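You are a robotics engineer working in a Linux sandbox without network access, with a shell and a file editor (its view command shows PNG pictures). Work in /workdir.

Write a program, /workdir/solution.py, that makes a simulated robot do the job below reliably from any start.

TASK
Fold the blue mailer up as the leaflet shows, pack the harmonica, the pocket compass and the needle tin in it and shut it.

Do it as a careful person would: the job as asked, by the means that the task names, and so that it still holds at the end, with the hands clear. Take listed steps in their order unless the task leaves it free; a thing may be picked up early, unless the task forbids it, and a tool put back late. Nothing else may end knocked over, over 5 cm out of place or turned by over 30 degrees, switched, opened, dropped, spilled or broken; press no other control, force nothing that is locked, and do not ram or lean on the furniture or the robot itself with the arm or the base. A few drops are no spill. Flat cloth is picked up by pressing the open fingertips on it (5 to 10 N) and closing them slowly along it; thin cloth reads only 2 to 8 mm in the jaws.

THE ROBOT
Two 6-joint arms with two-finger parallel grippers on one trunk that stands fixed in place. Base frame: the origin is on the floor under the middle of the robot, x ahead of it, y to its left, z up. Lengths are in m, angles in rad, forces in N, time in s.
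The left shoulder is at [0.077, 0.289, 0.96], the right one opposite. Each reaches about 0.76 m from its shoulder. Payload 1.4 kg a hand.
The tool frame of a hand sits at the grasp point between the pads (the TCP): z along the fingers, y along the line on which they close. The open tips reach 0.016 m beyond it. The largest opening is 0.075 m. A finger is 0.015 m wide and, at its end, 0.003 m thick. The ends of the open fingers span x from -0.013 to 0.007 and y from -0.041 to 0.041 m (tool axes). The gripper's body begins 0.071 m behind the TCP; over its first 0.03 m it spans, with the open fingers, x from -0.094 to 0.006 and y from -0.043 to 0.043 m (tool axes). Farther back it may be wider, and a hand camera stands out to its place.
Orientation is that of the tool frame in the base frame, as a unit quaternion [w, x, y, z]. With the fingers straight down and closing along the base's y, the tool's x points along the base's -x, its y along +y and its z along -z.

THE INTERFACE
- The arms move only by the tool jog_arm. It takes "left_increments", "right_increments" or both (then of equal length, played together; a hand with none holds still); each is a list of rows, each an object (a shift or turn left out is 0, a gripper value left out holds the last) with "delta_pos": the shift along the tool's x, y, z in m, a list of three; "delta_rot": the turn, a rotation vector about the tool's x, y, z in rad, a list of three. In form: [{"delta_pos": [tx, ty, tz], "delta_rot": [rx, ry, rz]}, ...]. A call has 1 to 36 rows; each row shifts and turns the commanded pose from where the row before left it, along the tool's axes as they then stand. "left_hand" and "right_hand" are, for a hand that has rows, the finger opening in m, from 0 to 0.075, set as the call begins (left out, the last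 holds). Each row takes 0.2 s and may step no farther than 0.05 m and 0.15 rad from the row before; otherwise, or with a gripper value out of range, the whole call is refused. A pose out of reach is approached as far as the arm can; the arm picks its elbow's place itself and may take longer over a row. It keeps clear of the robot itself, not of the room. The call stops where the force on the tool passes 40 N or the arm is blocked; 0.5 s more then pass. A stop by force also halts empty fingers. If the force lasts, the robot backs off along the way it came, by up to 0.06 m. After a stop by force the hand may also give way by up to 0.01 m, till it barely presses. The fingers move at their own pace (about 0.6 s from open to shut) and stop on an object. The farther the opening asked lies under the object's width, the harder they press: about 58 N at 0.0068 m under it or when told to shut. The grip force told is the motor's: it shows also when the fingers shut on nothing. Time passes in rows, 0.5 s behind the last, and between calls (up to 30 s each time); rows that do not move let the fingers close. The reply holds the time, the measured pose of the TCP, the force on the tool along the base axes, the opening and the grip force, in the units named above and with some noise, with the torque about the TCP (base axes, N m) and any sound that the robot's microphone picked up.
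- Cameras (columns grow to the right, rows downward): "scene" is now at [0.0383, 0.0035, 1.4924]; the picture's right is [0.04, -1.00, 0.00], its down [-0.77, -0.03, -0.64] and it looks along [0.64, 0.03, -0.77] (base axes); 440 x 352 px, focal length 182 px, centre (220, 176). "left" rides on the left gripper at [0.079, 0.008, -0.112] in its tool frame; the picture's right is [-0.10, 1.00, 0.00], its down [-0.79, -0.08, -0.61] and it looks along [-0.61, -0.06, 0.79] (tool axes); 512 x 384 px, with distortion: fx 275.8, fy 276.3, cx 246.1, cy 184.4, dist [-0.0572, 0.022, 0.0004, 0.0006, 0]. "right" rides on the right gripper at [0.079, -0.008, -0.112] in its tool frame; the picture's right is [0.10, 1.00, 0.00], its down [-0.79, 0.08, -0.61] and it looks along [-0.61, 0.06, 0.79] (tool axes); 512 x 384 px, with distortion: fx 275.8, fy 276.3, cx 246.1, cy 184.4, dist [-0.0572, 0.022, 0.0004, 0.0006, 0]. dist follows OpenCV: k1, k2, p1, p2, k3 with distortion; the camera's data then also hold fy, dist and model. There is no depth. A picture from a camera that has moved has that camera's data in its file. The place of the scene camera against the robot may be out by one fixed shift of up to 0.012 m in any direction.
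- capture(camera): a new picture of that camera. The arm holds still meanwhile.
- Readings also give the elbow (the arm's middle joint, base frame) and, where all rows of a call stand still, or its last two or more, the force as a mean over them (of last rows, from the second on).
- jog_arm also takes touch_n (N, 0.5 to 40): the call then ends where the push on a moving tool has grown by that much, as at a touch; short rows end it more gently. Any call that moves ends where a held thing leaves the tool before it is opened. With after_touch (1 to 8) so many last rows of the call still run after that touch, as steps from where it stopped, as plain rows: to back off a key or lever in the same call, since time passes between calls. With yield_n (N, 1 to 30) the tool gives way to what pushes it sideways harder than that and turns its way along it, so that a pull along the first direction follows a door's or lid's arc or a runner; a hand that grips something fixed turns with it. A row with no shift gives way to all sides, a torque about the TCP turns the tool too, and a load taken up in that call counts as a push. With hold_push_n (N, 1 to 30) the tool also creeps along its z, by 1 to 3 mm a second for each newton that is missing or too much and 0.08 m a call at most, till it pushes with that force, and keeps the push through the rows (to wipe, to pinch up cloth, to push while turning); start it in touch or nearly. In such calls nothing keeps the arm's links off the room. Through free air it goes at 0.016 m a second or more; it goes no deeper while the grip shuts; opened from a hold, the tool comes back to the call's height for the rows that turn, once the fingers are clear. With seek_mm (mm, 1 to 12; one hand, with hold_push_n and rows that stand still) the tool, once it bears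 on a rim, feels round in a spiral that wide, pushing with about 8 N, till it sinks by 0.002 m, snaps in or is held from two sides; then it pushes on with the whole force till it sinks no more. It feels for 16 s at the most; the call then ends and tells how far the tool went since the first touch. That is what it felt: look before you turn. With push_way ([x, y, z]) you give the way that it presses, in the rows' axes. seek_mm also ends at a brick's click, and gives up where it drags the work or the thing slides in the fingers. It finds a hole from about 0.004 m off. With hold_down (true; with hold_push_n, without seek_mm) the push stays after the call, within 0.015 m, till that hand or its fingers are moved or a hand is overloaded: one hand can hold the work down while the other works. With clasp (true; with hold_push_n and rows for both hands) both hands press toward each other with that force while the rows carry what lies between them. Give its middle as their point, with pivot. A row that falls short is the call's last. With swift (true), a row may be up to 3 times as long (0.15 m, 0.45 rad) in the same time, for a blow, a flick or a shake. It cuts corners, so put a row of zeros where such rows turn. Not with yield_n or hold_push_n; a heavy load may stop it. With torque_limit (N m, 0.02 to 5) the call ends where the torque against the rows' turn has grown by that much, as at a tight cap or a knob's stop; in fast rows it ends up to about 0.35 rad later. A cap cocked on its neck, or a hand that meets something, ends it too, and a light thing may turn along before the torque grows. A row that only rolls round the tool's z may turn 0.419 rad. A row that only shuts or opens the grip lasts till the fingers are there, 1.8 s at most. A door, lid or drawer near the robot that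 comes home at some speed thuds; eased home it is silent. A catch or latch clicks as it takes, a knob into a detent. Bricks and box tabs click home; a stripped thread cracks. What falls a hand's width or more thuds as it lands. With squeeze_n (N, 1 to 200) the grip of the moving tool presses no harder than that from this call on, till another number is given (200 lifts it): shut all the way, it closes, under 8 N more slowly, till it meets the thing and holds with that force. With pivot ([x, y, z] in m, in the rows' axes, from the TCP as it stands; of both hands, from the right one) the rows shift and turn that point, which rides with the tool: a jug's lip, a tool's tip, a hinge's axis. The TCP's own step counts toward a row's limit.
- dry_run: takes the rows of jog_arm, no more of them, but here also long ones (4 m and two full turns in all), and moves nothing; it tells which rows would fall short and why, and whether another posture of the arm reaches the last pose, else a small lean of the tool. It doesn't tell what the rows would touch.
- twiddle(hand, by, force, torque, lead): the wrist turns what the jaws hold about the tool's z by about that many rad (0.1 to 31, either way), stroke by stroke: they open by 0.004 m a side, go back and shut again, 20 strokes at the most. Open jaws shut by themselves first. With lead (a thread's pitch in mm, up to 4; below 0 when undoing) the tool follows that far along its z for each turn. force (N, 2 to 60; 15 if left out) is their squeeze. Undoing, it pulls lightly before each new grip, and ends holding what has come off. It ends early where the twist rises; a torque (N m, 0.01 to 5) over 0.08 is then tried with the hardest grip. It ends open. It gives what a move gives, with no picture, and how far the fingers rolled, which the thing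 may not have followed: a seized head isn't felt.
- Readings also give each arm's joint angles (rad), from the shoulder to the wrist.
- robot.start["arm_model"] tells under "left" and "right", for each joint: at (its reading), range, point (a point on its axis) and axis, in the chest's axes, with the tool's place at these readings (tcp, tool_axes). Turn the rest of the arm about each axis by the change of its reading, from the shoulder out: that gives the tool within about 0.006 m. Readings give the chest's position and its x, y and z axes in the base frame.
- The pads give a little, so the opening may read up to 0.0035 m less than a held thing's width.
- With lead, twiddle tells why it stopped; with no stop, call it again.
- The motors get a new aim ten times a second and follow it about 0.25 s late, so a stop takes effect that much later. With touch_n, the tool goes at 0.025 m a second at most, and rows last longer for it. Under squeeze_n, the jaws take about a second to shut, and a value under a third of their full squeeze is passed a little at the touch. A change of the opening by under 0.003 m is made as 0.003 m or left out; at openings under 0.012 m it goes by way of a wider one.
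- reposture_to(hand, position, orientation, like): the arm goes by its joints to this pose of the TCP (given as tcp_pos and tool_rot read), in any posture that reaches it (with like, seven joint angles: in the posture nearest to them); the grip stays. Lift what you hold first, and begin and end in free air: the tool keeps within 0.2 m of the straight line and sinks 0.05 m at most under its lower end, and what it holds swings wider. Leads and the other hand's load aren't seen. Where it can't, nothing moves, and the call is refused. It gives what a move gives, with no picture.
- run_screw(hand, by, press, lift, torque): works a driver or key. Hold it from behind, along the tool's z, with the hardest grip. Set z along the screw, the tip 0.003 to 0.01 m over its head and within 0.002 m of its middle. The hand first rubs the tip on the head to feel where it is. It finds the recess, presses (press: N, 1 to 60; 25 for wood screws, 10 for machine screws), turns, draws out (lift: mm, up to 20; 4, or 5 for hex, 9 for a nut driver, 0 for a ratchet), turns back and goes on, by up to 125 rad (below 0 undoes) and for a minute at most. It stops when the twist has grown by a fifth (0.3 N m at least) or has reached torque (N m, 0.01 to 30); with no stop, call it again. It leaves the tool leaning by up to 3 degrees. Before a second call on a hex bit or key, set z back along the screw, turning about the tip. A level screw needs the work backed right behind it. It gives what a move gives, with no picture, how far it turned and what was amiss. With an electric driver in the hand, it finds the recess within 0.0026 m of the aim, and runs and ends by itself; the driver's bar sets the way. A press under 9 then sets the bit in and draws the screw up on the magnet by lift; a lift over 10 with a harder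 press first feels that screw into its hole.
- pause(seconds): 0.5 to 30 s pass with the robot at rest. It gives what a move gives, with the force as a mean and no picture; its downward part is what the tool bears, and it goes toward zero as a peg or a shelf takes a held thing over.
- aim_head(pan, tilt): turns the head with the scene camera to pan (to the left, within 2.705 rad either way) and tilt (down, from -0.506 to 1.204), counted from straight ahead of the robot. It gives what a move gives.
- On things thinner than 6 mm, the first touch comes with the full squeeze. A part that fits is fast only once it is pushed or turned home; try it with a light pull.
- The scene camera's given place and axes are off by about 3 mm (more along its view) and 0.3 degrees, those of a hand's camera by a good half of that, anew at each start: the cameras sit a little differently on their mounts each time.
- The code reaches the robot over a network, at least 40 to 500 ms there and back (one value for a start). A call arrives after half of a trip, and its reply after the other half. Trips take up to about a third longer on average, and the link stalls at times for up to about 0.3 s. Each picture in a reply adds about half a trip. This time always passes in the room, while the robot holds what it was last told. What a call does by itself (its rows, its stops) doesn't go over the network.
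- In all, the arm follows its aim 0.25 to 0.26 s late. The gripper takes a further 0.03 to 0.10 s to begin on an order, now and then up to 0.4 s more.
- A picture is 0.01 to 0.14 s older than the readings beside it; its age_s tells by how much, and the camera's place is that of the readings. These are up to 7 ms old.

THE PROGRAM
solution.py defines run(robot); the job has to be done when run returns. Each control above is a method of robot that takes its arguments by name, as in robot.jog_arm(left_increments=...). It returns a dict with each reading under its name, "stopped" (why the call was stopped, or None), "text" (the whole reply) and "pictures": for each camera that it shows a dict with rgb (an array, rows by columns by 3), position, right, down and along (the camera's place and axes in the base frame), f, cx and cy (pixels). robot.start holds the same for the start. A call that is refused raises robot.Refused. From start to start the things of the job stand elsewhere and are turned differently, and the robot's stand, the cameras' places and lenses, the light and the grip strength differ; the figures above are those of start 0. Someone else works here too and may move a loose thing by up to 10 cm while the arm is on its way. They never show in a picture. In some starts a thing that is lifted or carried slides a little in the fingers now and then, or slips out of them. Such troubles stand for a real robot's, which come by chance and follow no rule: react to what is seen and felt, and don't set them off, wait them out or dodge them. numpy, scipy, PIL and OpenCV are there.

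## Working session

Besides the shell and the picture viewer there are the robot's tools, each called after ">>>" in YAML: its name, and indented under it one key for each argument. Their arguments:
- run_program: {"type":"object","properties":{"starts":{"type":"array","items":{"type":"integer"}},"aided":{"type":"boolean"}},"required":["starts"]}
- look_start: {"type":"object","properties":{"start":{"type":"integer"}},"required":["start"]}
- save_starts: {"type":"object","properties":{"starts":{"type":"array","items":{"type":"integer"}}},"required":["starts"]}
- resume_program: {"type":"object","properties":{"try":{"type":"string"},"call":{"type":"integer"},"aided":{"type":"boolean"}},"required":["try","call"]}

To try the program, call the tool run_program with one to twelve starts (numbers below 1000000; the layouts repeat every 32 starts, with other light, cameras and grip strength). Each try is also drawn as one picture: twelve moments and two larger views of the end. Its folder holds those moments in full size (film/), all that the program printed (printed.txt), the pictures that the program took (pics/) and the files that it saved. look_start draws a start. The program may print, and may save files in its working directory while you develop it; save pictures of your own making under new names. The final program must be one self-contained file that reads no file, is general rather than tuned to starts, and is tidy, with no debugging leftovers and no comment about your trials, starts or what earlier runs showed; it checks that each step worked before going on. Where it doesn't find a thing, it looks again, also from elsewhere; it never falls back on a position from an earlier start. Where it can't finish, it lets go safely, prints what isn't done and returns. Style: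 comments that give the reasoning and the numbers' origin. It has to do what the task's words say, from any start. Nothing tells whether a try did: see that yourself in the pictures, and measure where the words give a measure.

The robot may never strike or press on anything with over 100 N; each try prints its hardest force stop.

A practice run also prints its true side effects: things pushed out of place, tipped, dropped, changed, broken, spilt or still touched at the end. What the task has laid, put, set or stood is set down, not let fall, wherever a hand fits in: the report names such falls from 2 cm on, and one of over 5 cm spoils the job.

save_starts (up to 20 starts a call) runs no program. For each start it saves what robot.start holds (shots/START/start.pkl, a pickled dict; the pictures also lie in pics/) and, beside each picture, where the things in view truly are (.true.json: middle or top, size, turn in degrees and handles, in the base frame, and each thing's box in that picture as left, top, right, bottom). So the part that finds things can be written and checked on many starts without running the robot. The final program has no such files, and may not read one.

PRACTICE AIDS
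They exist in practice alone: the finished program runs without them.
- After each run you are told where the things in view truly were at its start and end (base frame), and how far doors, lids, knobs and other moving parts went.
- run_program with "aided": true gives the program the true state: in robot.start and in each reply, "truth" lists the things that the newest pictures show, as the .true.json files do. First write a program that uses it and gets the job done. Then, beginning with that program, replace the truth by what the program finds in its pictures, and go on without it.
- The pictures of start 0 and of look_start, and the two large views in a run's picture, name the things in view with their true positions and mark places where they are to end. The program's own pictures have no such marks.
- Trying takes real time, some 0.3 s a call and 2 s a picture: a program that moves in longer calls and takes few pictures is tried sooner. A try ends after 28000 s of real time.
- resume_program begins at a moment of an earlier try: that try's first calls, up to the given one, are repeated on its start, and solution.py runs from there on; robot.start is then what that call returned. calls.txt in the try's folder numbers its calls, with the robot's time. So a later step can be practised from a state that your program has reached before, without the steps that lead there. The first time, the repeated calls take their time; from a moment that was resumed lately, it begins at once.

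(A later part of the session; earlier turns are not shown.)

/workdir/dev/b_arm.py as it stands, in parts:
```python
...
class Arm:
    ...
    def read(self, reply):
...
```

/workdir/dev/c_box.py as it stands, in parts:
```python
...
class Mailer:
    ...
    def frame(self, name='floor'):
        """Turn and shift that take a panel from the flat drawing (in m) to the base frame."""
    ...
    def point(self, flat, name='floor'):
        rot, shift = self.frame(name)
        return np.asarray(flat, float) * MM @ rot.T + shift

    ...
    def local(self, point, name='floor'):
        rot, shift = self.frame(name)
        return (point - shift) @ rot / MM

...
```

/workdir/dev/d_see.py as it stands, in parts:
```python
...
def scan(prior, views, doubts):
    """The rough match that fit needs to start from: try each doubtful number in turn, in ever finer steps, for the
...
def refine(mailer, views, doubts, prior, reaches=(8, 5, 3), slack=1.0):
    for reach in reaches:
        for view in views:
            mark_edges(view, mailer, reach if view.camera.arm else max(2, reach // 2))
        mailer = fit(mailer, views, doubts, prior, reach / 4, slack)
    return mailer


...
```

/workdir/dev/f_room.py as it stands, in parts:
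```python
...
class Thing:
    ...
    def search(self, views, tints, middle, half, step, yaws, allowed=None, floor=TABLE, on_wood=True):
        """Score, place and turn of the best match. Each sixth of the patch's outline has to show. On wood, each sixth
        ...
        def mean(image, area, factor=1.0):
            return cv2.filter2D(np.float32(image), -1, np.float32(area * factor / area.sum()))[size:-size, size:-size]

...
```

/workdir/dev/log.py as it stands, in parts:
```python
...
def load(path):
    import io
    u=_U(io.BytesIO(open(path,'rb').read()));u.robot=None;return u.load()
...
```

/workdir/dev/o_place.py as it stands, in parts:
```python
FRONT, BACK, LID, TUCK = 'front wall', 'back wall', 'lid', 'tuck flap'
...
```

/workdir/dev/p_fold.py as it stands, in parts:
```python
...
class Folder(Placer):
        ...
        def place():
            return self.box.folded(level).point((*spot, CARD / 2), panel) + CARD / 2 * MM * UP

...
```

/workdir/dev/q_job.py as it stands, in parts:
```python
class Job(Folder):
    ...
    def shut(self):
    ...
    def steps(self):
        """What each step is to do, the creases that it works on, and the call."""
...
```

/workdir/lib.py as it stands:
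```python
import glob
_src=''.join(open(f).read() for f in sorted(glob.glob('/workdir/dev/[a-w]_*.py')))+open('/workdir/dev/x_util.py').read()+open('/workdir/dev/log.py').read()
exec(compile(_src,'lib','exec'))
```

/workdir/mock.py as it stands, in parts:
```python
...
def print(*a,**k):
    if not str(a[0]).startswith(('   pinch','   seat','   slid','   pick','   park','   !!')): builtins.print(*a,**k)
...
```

View /workdir/v/a.png

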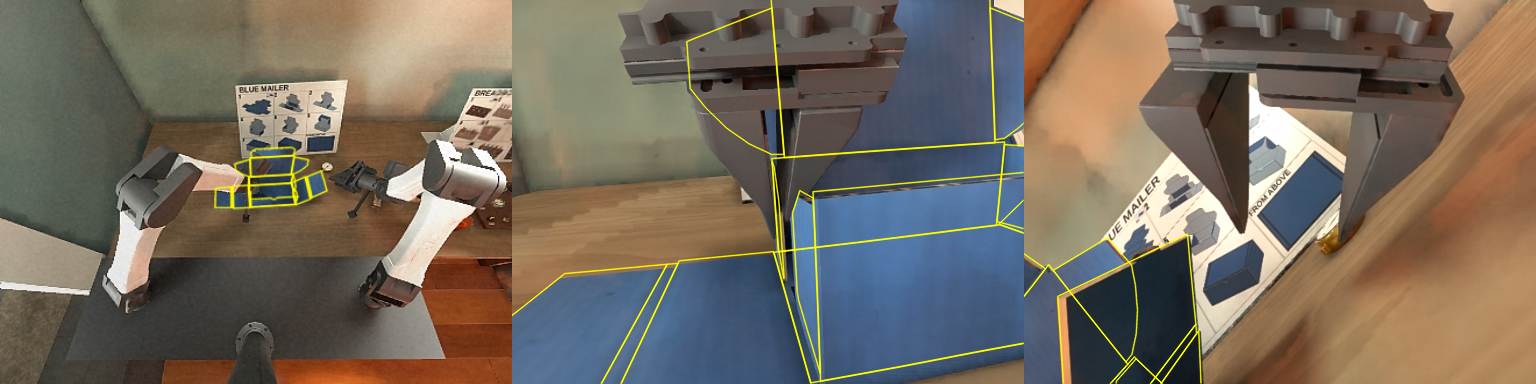

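```bash
cd /workdir; cat > q6.py <<'E'
exec(open('lib.py').read())
import sys,glob,re
for d in sorted(glob.glob('runs/08[34]_start*')+glob.glob('runs/078_start*')):
    L=open(d+'/notes.txt').read().split('\n')
    for who,after,key in (('push_wall<fold_front','check<fold_front','fw'),('push_wall<fold_back','check<fold_back','bw')):
        a=[l for l in L if ' M '+who in l];b=[l for l in L if ' M '+after in l]
        if not a or not b: continue
        n=int(a[0].split()[0]);n=[int(l.split()[0]) for l in a if int(l.split()[0])<int(b[0].split()[0])][-1]
        m=load('%s/m%04d.pk'%(d,n));T=m['truth'];name=FRONT if key=='fw' else BACK
        holder='left' if key=='fw' else 'right'
        views=[v for v in m['views'] if v.camera.name!=holder]
        for v in views: v.slack=np.zeros(6);v.place()
        e=refine(scan(m['prior'],views,m['doubts']),views,m['doubts'],m['prior'])
        u=lambda M:T.local(M.point((0,0,0)))[0]
        print(d[5:],key,'u all %.1f  no holder %.1f  prior %.1f'%(u(m['est']),u(e),u(m['prior'])),'fold %.0f %+.0f %+.0f'%(T.folds[name],m['est'].folds[name]-T.folds[name],e.folds[name]-T.folds[name]),'rest',re.search(key+r'=(\d+)',b[0]).group(1),re.search(r'r%se=(-?\d+)'%key[0],b[0]).group(1) if re.search(r'r%se=(-?\d+)'%key[0],b[0]) else '')
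E
python3 q6.py | sort -k2,2 -k5,5n
```

```text
078_start41 bw u all -4.2  no holder -0.4  prior -6.8 fold 42 -4 -3 rest 86 -14
078_start48 bw u all -4.2  no holder -2.3  prior -4.4 fold 41 -4 -2 rest 86 -14
084_start73 bw u all -3.7  no holder -1.0  prior -7.6 fold 43 -5 -3 rest 86 -14
078_start56 bw u all -3.4  no holder -2.2  prior -3.5 fold 44 -3 -1 rest 84 -8
084_start61 bw u all -3.0  no holder -1.2  prior -4.7 fold 42 -3 -1 rest 86 -13
078_start52 bw u all -2.7  no holder -1.1  prior -3.8 fold 37 -3 -2 rest 86 -13
078_start45 bw u all -2.6  no holder -0.8  prior -4.7 fold 41 -3 -1 rest 86 -13
078_start37 bw u all -2.5  no holder -1.4  prior -2.7 fold 41 -3 -1 rest 85 -11
084_start85 bw u all -2.4  no holder -1.9  prior -4.0 fold 42 -3 -1 rest 85 -12
084_start74 bw u all -1.9  no holder -1.1  prior -5.2 fold 42 -5 -2 rest 86 -15
078_start34 bw u all -1.8  no holder 0.3  prior -5.5 fold 42 -4 -2 rest 86 -14
078_start54 bw u all -1.8  no holder -0.5  prior -4.0 fold 42 -4 -2 rest 84 -8
078_start60 bw u all -1.8  no holder -1.0  prior -5.2 fold 41 -2 -2 rest 84 -7
084_start81 bw u all -1.7  no holder -1.2  prior -2.3 fold 42 -4 -2 rest 85 -12
078_start47 bw u all -1.6  no holder -0.7  prior -2.9 fold 41 -3 -0 rest 84 -5
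083_start42 bw u all -1.6  no holder -2.0  prior -2.8 fold 40 -5 -3 rest 86 -14
084_start62 bw u all -1.5  no holder 0.2  prior -2.7 fold 41 -1 -1 rest 85 -11
084_start63 bw u all -1.5  no holder -1.5  prior -4.8 fold 42 -4 +0 rest 87 -18
084_start90 bw u all -1.5  no holder -0.7  prior -3.5 fold 41 -3 -1 rest 86 -13
083_start36 bw u all -1.4  no holder -0.1  prior -3.6 fold 41 -3 -1 rest 87 -17
083_start43 bw u all -1.3  no holder 0.4  prior -3.5 fold 42 -4 -3 rest 86 -13
083_start53 bw u all -1.3  no holder 0.3  prior -3.1 fold 41 -2 -1 rest 85 -10
083_start39 bw u all -1.2  no holder 0.2  prior -2.7 fold 42 -4 -3 rest 85 -12
084_start68 bw u all -1.2  no holder 0.1  prior -2.7 fold 42 -4 -1 rest 86 -13
084_start78 bw u all -1.1  no holder -0.8  prior -1.8 fold 42 -5 -1 rest 86 -14
083_start50 bw u all -1.0  no holder 1.5  prior -3.6 fold 42 -3 -1 rest 86 -13
083_start51 bw u all -0.9  no holder -0.6  prior -2.7 fold 41 -5 -2 rest 85 -12
084_start59 bw u all -0.9  no holder 0.5  prior -7.4 fold 42 -5 -3 rest 86 -13
083_start49 bw u all -0.6  no holder -0.7  prior -2.9 fold 42 -4 -3 rest 86 -14
084_start71 bw u all -0.6  no holder 0.8  prior -3.9 fold 42 -3 -2 rest 84 -8
078_start57 bw u all -0.5  no holder 2.6  prior -5.0 fold 43 -2 -1 rest 84 -7
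083_start55 bw u all -0.4  no holder 1.3  prior -1.9 fold 42 -3 -2 rest 85 -12
083_start40 bw u all -0.2  no holder 0.6  prior -3.4 fold 41 -3 -1 rest 86 -14
083_start58 bw u all -0.1  no holder 0.3  prior -2.0 fold 41 -3 -0 rest 86 -13
078_start44 bw u all 0.0  no holder -0.2  prior -2.1 fold 41 -4 -2 rest 84 -8
078_start37 fw u all -2.4  no holder -1.5  prior -0.4 fold 29 -6 +3 rest 86 -10
078_start34 fw u all -1.6  no holder 9.7  prior -0.7 fold 26 -1 -2 rest 86 -9
078_start57 fw u all -0.5  no holder 0.0  prior -0.5 fold 35 -7 +3 rest 85 -6
084_start63 fw u all -0.5  no holder -2.3  prior 1.0 fold 37 -1 +2 rest 86 -8
084_start78 fw u all -0.4  no holder -2.0  prior 0.9 fold 38 -2 +2 rest 84 -1
083_start39 fw u all 0.1  no holder 11.3  prior 1.6 fold 26 -5 -3 rest 87 -12
083_start40 fw u all 0.5  no holder 0.6  prior 0.9 fold 39 +0 +5 rest 88 -14
084_start71 fw u all 0.8  no holder -1.8  prior 0.3 fold 36 -6 +7 rest 87 -11
078_start56 fw u all 0.9  no holder 10.5  prior -0.1 fold 29 -6 -4 rest 85 -1
078_start60 fw u all 1.0  no holder 10.8  prior -0.2 fold 26 -4 +3 rest 87 -13
083_start53 fw u all 1.0  no holder 9.8  prior 0.3 fold 26 -1 -4 rest 87 -13
084_start62 fw u all 1.2  no holder 10.3  prior -0.0 fold 27 -1 -1 rest 84 -1
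084_start59 fw u all 1.4  no holder 11.2  prior 0.7 fold 27 -3 -5 rest 88 -14
083_start50 fw u all 1.7  no holder 9.5  prior 1.0 fold 26 -5 -2 rest 86 -10
078_start54 fw u all 1.9  no holder 0.3  prior 0.9 fold 25 +0 +2 rest 85 -7
078_start41 fw u all 2.6  no holder 9.9  prior 0.5 fold 26 -1 -1 rest 87 -13
078_start48 fw u all 3.0  no holder 7.8  prior -0.9 fold 26 -0 -3 rest 88 -16
078_start52 fw u all 3.1  no holder -0.2  prior 0.3 fold 27 -1 -0 rest 88 -14
084_start74 fw u all 3.2  no holder 9.0  prior 1.1 fold 27 +0 -2 rest 86 -11
083_start42 fw u all 3.3  no holder 0.7  prior 1.2 fold 26 +0 -1 rest 87 -11
084_start61 fw u all 3.4  no holder 10.0  prior 0.2 fold 27 -0 -4 rest 87 -12
084_start68 fw u all 3.4  no holder 8.4  prior -0.2 fold 26 -1 -2 rest 88 -14
083_start49 fw u all 4.4  no holder 8.4  prior -0.1 fold 26 -0 -3 rest 88 -16
084_start81 fw u all 4.4  no holder 10.1  prior 0.1 fold 26 -2 -1 rest 88 -14
083_start36 fw u all 4.8  no holder 0.8  prior 1.1 fold 25 -0 +2 rest 91 -27
083_start51 fw u all 5.1  no holder 9.7  prior -0.9 fold 27 -0 -4 rest 88 -14
084_start73 fw u all 5.2  no holder 1.6  prior 1.3 fold 26 +1 +2 rest 88 -14
084_start85 fw u all 5.2  no holder 8.4  prior 0.2 fold 26 -1 -2 rest 88 -16
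083_start43 fw u all 5.4  no holder 10.2  prior 0.8 fold 27 -2 -5 rest 88 -15
078_start44 fw u all 5.6  no holder 11.0  prior 1.5 fold 27 -3 -3 rest 88 -14
078_start45 fw u all 5.6  no holder 10.8  prior 1.2 fold 26 -1 -2 rest 90 -24
083_start55 fw u all 6.6  no holder 9.7  prior -0.2 fold 26 -2 -1 rest 88 -14
078_start47 fw u all 6.7  no holder 10.7  prior 1.6 fold 26 -1 -4 rest 92 -31
083_start58 fw u all 6.8  no holder 10.7  prior 0.6 fold 26 -1 -3 rest 94 -35
084_start90 fw u all 8.3  no holder 9.9  prior 0.1 fold 26 -0 -3 rest 94 -38
```

```bash
cd /workdir; for d in runs/07[4-9]_* runs/08[0-4]_*; do n=$(grep -c "===== shut" $d/notes.txt 2>/dev/null); [ "$n" = 1 ] && echo "$d $(grep 'M close_lid' $d/notes.txt | head -1 | grep -o '[lr]lw=[0-9]*' | tr '\n' ' ') -> $(grep ' M ' $d/notes.txt | tail -1 | grep -oE ' (l|tf|[lr]lw)=-?[0-9]*' | tr '\n' ' ')"; done; grep -n "LID: (" old/dev8/p_fold.py old/dev9/p_fold.py
```

```text
runs/074_start13 llw=84 rlw=83  ->  l=18  tf=69  llw=84  rlw=83 
runs/075_start13 llw=95 rlw=96  ->  l=92  tf=88  llw=95  rlw=96 
runs/076_start32 llw=94 rlw=100  ->  l=54  tf=43  llw=94  rlw=99 
runs/076_start33 llw=102 rlw=102  ->  l=92  tf=88  llw=101  rlw=101 
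runs/076_start35 llw=102 rlw=101  ->  l=54  tf=54  llw=101  rlw=100 
runs/076_start38 llw=93 rlw=103  ->  l=92  tf=88  llw=93  rlw=103 
runs/077_start32 llw=94 rlw=100  ->  l=92  tf=88  llw=94  rlw=99 
runs/078_start34 llw=101 rlw=91  ->  l=55  tf=12  llw=100  rlw=91 
runs/078_start37 llw=103 rlw=101  ->  l=92  tf=88  llw=102  rlw=101 
runs/078_start45 llw=102 rlw=96  ->  l=91  tf=88  llw=101  rlw=96 
runs/078_start54 llw=93 rlw=94  ->  l=91  tf=88  llw=93  rlw=94 
runs/078_start57 llw=99 rlw=92  ->  l=92  tf=88  llw=98  rlw=92 
runs/078_start60 llw=96 rlw=91  ->  l=12  tf=86  llw=96  rlw=74 
runs/082_start60 llw=96 rlw=99  ->  l=92  tf=88  llw=96  rlw=99 
runs/084_start59 llw=103 rlw=102  ->  l=92  tf=88  llw=103  rlw=102 
runs/084_start61 llw=103 rlw=101  ->  l=92  tf=88  llw=103  rlw=101 
runs/084_start62 llw=100 rlw=101  ->  l=92  tf=88  llw=100  rlw=100 
runs/084_start63 llw=101 rlw=103  ->  l=54  tf=45  llw=100  rlw=102 
runs/084_start68 llw=103 rlw=92  ->  l=92  tf=88  llw=103  rlw=92 
runs/084_start71 llw=97 rlw=95  ->  l=92  tf=88  llw=95  rlw=95 
runs/084_start73 llw=99 rlw=104  ->  l=55  tf=42  llw=99  rlw=103 
runs/084_start74 llw=99 rlw=103  ->  l=92  tf=88  llw=98  rlw=103 
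runs/084_start78 llw=101 rlw=103  ->  l=54  tf=44  llw=100  rlw=103 
runs/084_start81 llw=103 rlw=102  ->  l=92  tf=88  llw=103  rlw=102 
runs/084_start85 llw=101 rlw=103  ->  l=92  tf=88  llw=101  rlw=103 
old/dev8/p_fold.py:244:        u, v, angle, pitch, force = {FRONT: (-72, 123, 140, 15, 1.0), BACK: (72, 123, 138, 24, 1.0), LID: (172, 119, 159, 40, 1.6)}[panel.parent]
old/dev9/p_fold.py:250:                                             LID: (172, 119, 159, 52, (27, 40), 1.6)}[panel.parent]
```

```bash
cd /workdir; mkdir -p old/dev10; cp dev/* old/dev10/
cat > dev/a_base.py <<'E'
"""Fold the blue roll-end mailer as the leaflet shows, pack three things in it and shut it.

The order is the leaflet's: back and front wall up, the four ears in, each side rolled over its ears until its tab
clicks into the floor, the things in, the lid's wings and tuck flap bent, the lid shut. Three facts shape the work:

- The hands truly lie millimetres and degrees from where they are read. The flat blank has a known outline, so it
  first serves as a pattern to calibrate the joints and the cameras.
- The joints are soft and have friction, and the force reading is too rough for card. So each command is the aim, plus
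  a lead that crosses the friction, plus the deflection that gives the wanted push.
- Folded card springs back. Each crease is bent well beyond its right angle, held there, and then measured by fitting
  a hinged model of the blank to the pictures.

The base frame and the joints are in m and rad. The mailer's drawing and points of the tool are in mm; folds, yaws,
leans and pitches are in degrees.
"""
import contextlib
import copy
import functools
import re

import cv2
import numpy as np
from scipy.ndimage import map_coordinates
from scipy.spatial import cKDTree
from scipy.spatial.transform import Rotation

MM = 0.001
DEG = np.pi / 180
UP = np.array([0.0, 0.0, 1.0])
DOWN = np.diag([-1.0, 1.0, -1.0])   # fingers down, the hand's camera toward the robot
TABLE = 0.74                        # height of the table's top


class Trouble(Exception):
    """A step has failed."""


# ======================================================================================================== geometry

def turn(axis, angle):
    """Rotation matrix about a unit axis (Rodrigues)."""
    x, y, z = axis
    k = np.array([[0, -z, y], [z, 0, -x], [-y, x, 0]])
    return np.eye(3) + np.sin(angle) * k + (1 - np.cos(angle)) * k @ k


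def rot_x(deg):
    return turn((1, 0, 0), deg * DEG)


def rot_y(deg):
    return turn((0, 1, 0), deg * DEG)


def rot_z(deg):
    return turn((0, 0, 1), deg * DEG)


def rot_of(vec):
    angle = np.linalg.norm(vec)
    return turn(vec / angle, angle) if angle > 1e-12 else np.eye(3)


def vec_of(rot):
    if np.trace(rot) > 2.9999:   # OpenCV rounds very small turns to none
        return np.array([rot[2, 1] - rot[1, 2], rot[0, 2] - rot[2, 0], rot[1, 0] - rot[0, 1]]) / 2
    return cv2.Rodrigues(np.ascontiguousarray(rot))[0].ravel()


def rot_of_quat(q):
    return Rotation.from_quat([q[1], q[2], q[3], q[0]]).as_matrix()


def unit(v):
    v = np.asarray(v, float)
    return v / np.linalg.norm(v, axis=-1, keepdims=True)


def six(v):
    """A shift or a force, filled up with a zero turn or torque where it has none."""
    return np.r_[v, np.zeros(6 - len(v))]


def wrap(deg):
    return (deg + 180) % 360 - 180


def cross(a, b):
    """As np.cross, which is slow on small arrays."""
    return a[..., [1, 2, 0]] * b[..., [2, 0, 1]] - a[..., [2, 0, 1]] * b[..., [1, 2, 0]]


# ======================================================================================================== the arms

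class Chain:
    """Kinematics of one arm from robot.start['arm_model']."""
    MOVING = [0, 1, 3, 4, 5, 6]   # the third of the seven listed joints has no range

    def __init__(self, start, hand):
        model = start['arm_model'][hand]
        chest = np.array(start['chest position'])
        self.at = np.array(model['at'])[self.MOVING]
        self.low, self.high = np.array(model['range'])[self.MOVING].T
        self.point = np.array(model['point'])[self.MOVING] + chest
        self.axis = unit(np.array(model['axis'])[self.MOVING])
        self.tcp = np.array(model['tcp']) + chest
        self.rot = Rotation.from_matrix(np.array(model['tool_axes']).T).as_matrix()

    def corrected(self, error):
        """The same arm with its joints' zeros off by error[:6], its foot shifted by [6:9] and tilted by [9:]."""
        twin, tilt, foot = copy.copy(self), rot_of(error[9:]), self.point[0]
        twin.at = self.at - error[:6]
        twin.point, twin.tcp = ((p - foot) @ tilt.T + foot + error[6:9] for p in (self.point, self.tcp))
        twin.axis, twin.rot = self.axis @ tilt.T, tilt @ self.rot
        return twin

    def links(self, q):
        """The tool's place and axes, and each joint's point and axis."""
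        rot, shift, points, axes = np.eye(3), np.zeros(3), [], []
        for point, axis, angle in zip(self.point, self.axis, q - self.at):
            points.append(rot @ point + shift)
            axes.append(rot @ axis)
            step = turn(axis, angle)
            shift = shift + rot @ (point - step @ point)
            rot = rot @ step
        return rot @ self.tcp + shift, rot @ self.rot, np.array(points), np.array(axes)

    def pose(self, q):
        return self.links(q)[:2]

    def jacobian(self, q, tip=np.zeros(3)):
        """How a point of the tool shifts, and the tool turns, with each joint."""
        pos, rot, points, axes = self.links(q)
        return np.vstack([cross(axes, pos + rot @ tip - points).T, axes.T])

    def solve(self, pos, rot, q, margin=0.0, rounds=30):
        """Joint angles for a pose, from q on, and the miss in m. A turn counts 0.2 m a rad, the hand's length."""
        for _ in range(rounds):
            p, r, points, axes = self.links(q)
            miss = np.r_[pos - p, 0.2 * vec_of(rot @ r.T)]
            if np.linalg.norm(miss) < 5e-5:
                break
            jac = np.vstack([cross(axes, p - points).T, 0.2 * axes.T])
            step = np.linalg.solve(jac.T @ jac + 5e-5 * np.eye(6), jac.T @ miss)
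            step *= min(1.0, 0.5 / np.abs(step).max())
            q = np.clip(q + step, self.low + margin, self.high - margin)
        return q, np.linalg.norm(miss)

    def posture(self, pos, rot, margin=0.0):
        """As solve, but from scratch: elbow up, and the arm turned toward where the model's wrist has to be."""
        wrist = pos + rot @ np.array([-0.044, 0.0, -0.166]) - self.point[0]
        q = np.array([np.arctan2(wrist[1], wrist[0]) * self.axis[0, 2], 0.6, 1.7, 0.7, np.pi / 2, 0.0])
        _, r, _, axes = self.links(q)
        q[5] = np.clip(vec_of(rot @ r.T) @ axes[5], self.low[5], self.high[5])
        return self.solve(pos, rot, q, margin)
E
cat > dev/b_arm.py <<'E'


@functools.lru_cache(64)
def hand_balls(opening, side):
    """The hand as balls (x, y, z, radius in m, tool axes): fingers, slide, motors, and the camera on its rod.
    The sizes are those of the robot's description, filled in from what each hand's camera shows of the other."""
    finger = ((1, 11, 3), (-2, 2, 5), (-12, -6, 4), (-2, -12, 7), (-24, -17, 6), (-4, -28, 9), (-20, -32, 9),
              (-38, -33, 8), (-5, -48, 11), (-28, -50, 11), (-50, -50, 11), (-70, -54, 11), (-85, -58, 10))
    balls, half = [], opening / MM / 2
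    for y in (-1, 1):
        balls += [(x, y * (half + r * 0.9), z, r) for x, z, r in finger]
        balls += [(-4, y * (half + 19), -59, 9)] + [(x, 32 * y, -76, 15) for x in (-16, -44, -72)]
    balls += [(-12, 0, -76, 16), (-76, 0, -76, 16)] + [(-44, 0, z, 32) for z in (-95, -125, -155, -185)]
    balls += [(x, 6 * side, -122, 8) for x in (0, 20, 40, 60)] + [(89, 9 * side, -125, 23)]
    return np.array(balls) * MM


def room_between(a, b):
    return (np.linalg.norm(a[:, None, :3] - b[None, :, :3], axis=2) - a[:, None, 3] - b[None, :, 3]).min()


NO_LOAD = np.zeros((0, 4))


class Arm:
    """One arm: where it is (q), where it should be (q_aim), and what it is told so that it gets there (q_told)."""
    # From how the joints' readings trail their commands: under a load (N m / rad), in free air, and on reversing.
    STIFFNESS = np.array([80.0, 80.0, 80.0, 10.0, 10.0, 10.0])
    FRICTION = np.array([0.25, 1.25, 0.7, 0.6, 0.6, 0.55]) * DEG
    PLAY = np.array([0.13, 0.05, 0.0, 0.02, 0.05, 0.08]) * DEG

    def __init__(self, start, hand):
        self.hand = hand
        self.side = 1 if hand == 'left' else -1
        self.nominal = Chain(start, hand)
        self.correct(np.zeros(12))
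        self.q_told = np.array(start[hand + '_joint angles'])[Chain.MOVING]
        self.read(start)
        self.band = np.array([-self.FRICTION, self.FRICTION])   # the lead at which each joint slides, either way
        self.opening = self.gap
        self.load = NO_LOAD                                     # what the hand carries, as balls in tool axes
        self.anchor()
        self.relax()

    def correct(self, error):
        self.error, self.chain = error, self.nominal.corrected(error)

    def angles(self, pos, rot, near):
        """The links' angles from a pose as read: each trails its motor by the gear's play."""
        q = self.nominal.solve(pos, rot, near, rounds=4)[0]
        return q - self.PLAY * np.tanh((self.q_told - q) / (0.1 * DEG))

    def read(self, reply):
        self.read_pos = np.array(reply[self.hand + '_tcp_pos'])
        self.read_rot = rot_of_quat(reply[self.hand + '_tool_rot'])
        self.q = self.angles(self.read_pos, self.read_rot, np.array(reply[self.hand + '_joint angles'])[Chain.MOVING])
        self.gap = reply[self.hand + '_finger_gap']

    def anchor(self):
        """At the start and after a stop, the commanded pose is the measured one."""
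        self.told = self.read_pos.copy(), self.read_rot.copy()
        self.q_told = self.q.copy()

    def relax(self):
        """Aim at where the arm is, and push no more."""
        self.q_aim = self.q.copy()
        self.lead = np.zeros(6)
        self.push = np.zeros(6)
        self.tip = np.zeros(3)

    def pose(self, q=None, tip=np.zeros(3)):
        pos, rot = self.chain.pose(self.q if q is None else q)
        return pos + rot @ tip, rot

    def lag(self):
        """Shift and turn that would take the working point from where it is to where it is aimed."""
        (pos, rot), (aim_pos, aim_rot) = self.pose(tip=self.tip), self.pose(self.q_aim, self.tip)
        return np.r_[aim_pos - pos, vec_of(aim_rot @ rot.T)]

    def lacking(self, *ways):
        """The further push along these ways (unit shifts or turns) that would make up the lag along them."""
        ways = np.array([six(way) for way in ways])
        jac = ways @ self.chain.jacobian(self.q, self.tip)
        return np.linalg.solve(jac / self.STIFFNESS @ jac.T, ways @ self.lag())

    def balls(self, q=None, opening=None, loaded=True):
        """The hand, wrist and forearm as balls in the base frame."""
        pos, rot, points, _ = self.chain.links(self.q_aim if q is None else q)
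        hand = hand_balls(self.opening if opening is None else opening, self.side)
        hand = np.vstack([hand, self.load if loaded else NO_LOAD])
        hand[:, :3] = hand[:, :3] @ rot.T + pos
        links = [np.r_[points[4], 0.036], np.r_[points[3], 0.042]]
        links += [np.r_[points[3] + s * (points[2] - points[3]), 0.045] for s in (0.25, 0.5)]
        return np.vstack([hand, links])

    def posture(self, pos, rot, tip=np.zeros(3), near=None):
        """Joint readings that put a point of the tool at a true pose."""
        tcp = pos - rot @ tip
        q, miss = self.chain.posture(tcp, rot) if near is None else self.chain.solve(tcp, rot, near)
        if miss > 2 * MM:
            raise Trouble('the %s hand cannot reach %s' % (self.hand, np.round(pos, 3)))
        return q

    def reaches(self, pos, rot, tip=(0, 0, 0)):
        """The posture for a pose, in a list; the list is empty where that is within 3 degrees of a joint's limit."""
        q, miss = self.chain.posture(pos - rot @ np.array(tip) * MM, rot, margin=3 * DEG)
        return [q] if miss < MM else []

    def between(self, postures):
        """Postures from one to the next, a row apart (well under a row's 0.05 m and 0.15 rad)."""
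        path = []
        for a, b in zip(postures, postures[1:]):
            speeds = np.array([self.chain.jacobian(a + s * (b - a)) @ (b - a) for s in (0, 0.5, 1)])
            rows = (np.linalg.norm(speeds.reshape(3, 2, 3), axis=2) / (0.03, 0.11)).max()
            path += list(np.linspace(a, b, int(rows) + 2)[1:])
        return path

    def cross_friction(self, within):
        """Give each joint that keeps the hand from its aim the lead at which it slides. One that has stuck with
        that lead already needs more."""
        miss, behind = self.q_aim - self.q, self.wanted() - self.q
        lever = np.linalg.norm(self.chain.jacobian(self.q, self.tip)[:3], axis=0) + 0.03
        for j in np.nonzero(np.abs(miss) * lever > 0.4 * within)[0]:
            way = int(miss[j] > 0)
            if (behind[j] - self.band[way, j]) * miss[j] > 0:
                self.band[way, j] = behind[j]
            self.lead[j] = self.band[way, j]

    def learn(self, before):
        """A joint that has just slid in free air rests at the edge of its friction: note how far that lags."""
        moved, lag = self.q - before, self.wanted() - self.q
        for j in np.nonzero(np.abs(moved) > 0.12 * DEG)[0]:
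            self.band[int(moved[j] > 0), j] = lag[j]
        half = np.clip((self.band[1] - self.band[0]) / 2, 0.5 * self.FRICTION, 2 * self.FRICTION)
        self.band = self.band.mean(0) + np.array([-half, half])

    def wanted(self):
        """The angles to command: the aim, the lead, and what the joints give way under the push."""
        torque = self.chain.jacobian(self.q_aim, self.tip).T @ self.push
        return np.clip(self.q_aim + self.lead + torque / self.STIFFNESS, self.chain.low + 0.01, self.chain.high - 0.01)

    def row(self):
        """The next row for jog_arm, cut to its limits of 0.05 m and 0.15 rad."""
        self.q_told = self.wanted()
        pos, rot = self.nominal.pose(self.q_told)
        old_pos, old_rot = self.told
        shift, spin = old_rot.T @ (pos - old_pos), vec_of(old_rot.T @ rot)
        part = min(1.0, 0.049 / max(np.linalg.norm(shift), 1e-9), 0.148 / max(np.linalg.norm(spin), 1e-9))
        shift, spin = shift * part, spin * part
        self.told = old_pos + old_rot @ shift, old_rot @ rot_of(spin)
        return {'delta_pos': shift.tolist(), 'delta_rot': spin.tolist()}

    def step(self, q, push, tip):
        """Aim at the next posture. The lead swings over to the side to which a joint now moves."""
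        self.lead = np.clip(self.lead + 6 * (q - self.q_aim), *self.band)
        self.q_aim, self.push, self.tip = q, push, tip
        return self.row()


class Way:
    """A path for a point of the tool (mm, tool axes), with the push (N, N m) that it is to exert on the way.
    Speeds are in m a row."""

    def __init__(self, arm, tip=(0, 0, 0)):
        self.arm, self.tip = arm, np.array(tip) * MM
        self.q, self.push = arm.q_aim, arm.push
        self.pos, self.rot = arm.pose(self.q, self.tip)
        self.steps = []

    def to(self, pos=None, rot=None, push=None, speed=0.03, rows=1):
        """Straight on to a pose and a push, in at least so many rows."""
        pos = self.pos if pos is None else np.asarray(pos, float)
        rot = self.rot if rot is None else rot
        push = self.push if push is None else six(push)
        shift, spin = pos - self.pos, vec_of(self.rot.T @ rot)
        rows = int(np.ceil(max(rows, np.linalg.norm(shift) / speed, np.linalg.norm(spin) / min(0.11, 10 * speed))))
        for s in np.arange(1, rows + 1) / rows:
            self.q = self.arm.posture(self.pos + s * shift, self.rot @ rot_of(s * spin), self.tip, self.q)
            self.steps.append((self.q, self.push + s * (push - self.push), self.tip))
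        self.pos, self.rot, self.push = pos, rot, push
        return self

    def by(self, shift, **more):
        return self.to(self.pos + shift, **more)

    def stay(self, rows):
        self.steps += [(self.q, self.push, self.tip)] * rows
        return self

    def through(self, postures):
        """Through free air by the joints, which can't run into a joint's limit on the way."""
        self.push = np.zeros(6)
        self.steps += [(q, self.push, self.tip) for q in self.arm.between([self.q, *postures])]
        self.q = postures[-1]
        self.pos, self.rot = self.arm.pose(self.q, self.tip)
        return self


class Body:
    """Both arms; all moves go to the robot through here."""
    ROWS = 36   # the most that jog_arm takes in a call

    def __init__(self, robot):
        self.robot = robot
        self.left, self.right = self.arms = Arm(robot.start, 'left'), Arm(robot.start, 'right')
        self.heard = ''

    def other(self, arm):
        return self.right if arm is self.left else self.left

    def send(self, rows, openings=None, **options):
        """One call of jog_arm. Returns why it was stopped, or None."""
        args = {arm.hand + '_increments': its_rows for arm, its_rows in rows.items()}
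        for arm, opening in (openings or {}).items():
            args[arm.hand + '_hand'] = arm.opening = float(opening)
        reply = self.robot.jog_arm(**args, **options)
        for arm in self.arms:
            arm.read(reply)
        self.heard += ' '.join(re.findall(r'heard: .*', reply['text']))
        if 'out of reach' in reply['text']:
            for arm in rows:
                self.reset(arm, reply)
            raise Trouble('an arm could not follow its path')
        if reply['stopped']:
            for arm in self.arms:
                arm.anchor()
        return reply['stopped']

    def reset(self, arm, reply):
        """After a row has fallen short, the commanded pose is unknown: set it to the measured one."""
        with contextlib.suppress(self.robot.Refused):
            self.robot.reposture_to(hand=arm.hand, position=reply[arm.hand + '_tcp_pos'],
                                    orientation=reply[arm.hand + '_tool_rot'], like=reply[arm.hand + '_joint angles'])
        arm.anchor()

    def follow(self, *ways, openings=None, **options):
        """Play the ways together. One stop may be a mere jolt in the force reading: both arms then take up their
        aims again. A second one means that something is in the way."""
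        count, first, jolts = max(len(way.steps) for way in ways), 0, 0
        while first < count:
            rows = {way.arm: [] for way in ways}
            for i in range(first, min(first + self.ROWS, count)):
                for way in ways:
                    rows[way.arm].append(way.arm.step(*way.steps[min(i, len(way.steps) - 1)]))
                if room_between(self.left.balls(), self.right.balls()) < 0:
                    raise Trouble('the hands would meet')
            stopped = self.send(rows, openings, **options)
            if not stopped:
                first, openings = first + self.ROWS, None
                continue
            # Card that shifts between the jaws is told as lost, too; that only counts for a thing that is carried.
            jolts += 1 if 'held thing' not in stopped else 2 if any(len(way.arm.load) for way in ways) else 0.3
            if jolts > 1:
                for arm in self.arms:
                    arm.relax()
                raise Trouble(stopped)
            row = re.search(r'row (\d+)', stopped)
            first = min(count - 1, first + max(0, int(row.group(1)) - 2 if row else 0))
            for way in ways:
                way.arm.q_aim, way.arm.push, way.arm.tip = way.steps[min(first, len(way.steps) - 1)]
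            self.send({arm: [arm.row() for _ in range(5)] for arm in self.arms})

    def rest(self, *arms, rows=1, opening=None, **options):
        ways = [Way(arm, arm.tip / MM).stay(rows) for arm in arms]
        self.follow(*ways, openings=None if opening is None else dict.fromkeys(arms, opening), **options)

    def settle(self, *arms, within, rounds=4):
        """In free air: nudge each joint across its friction until the hand is where it was aimed."""
        self.rest(*arms)
        for _ in range(rounds):
            before = {arm: arm.q for arm in arms
                      if np.linalg.norm(arm.lag()[:3]) >= within or np.linalg.norm(arm.lag()[3:]) >= 1.2 * DEG}
            if not before:
                break
            for arm in before:
                arm.cross_friction(within)
            self.rest(*before, rows=2)
            for arm, q in before.items():
                arm.learn(q)
E
grep -n "\.swing(\|Way([^)]*speed\|settle(" dev/[c-q]_*.py | grep -v "within=" 
```

```text
(no output)
```

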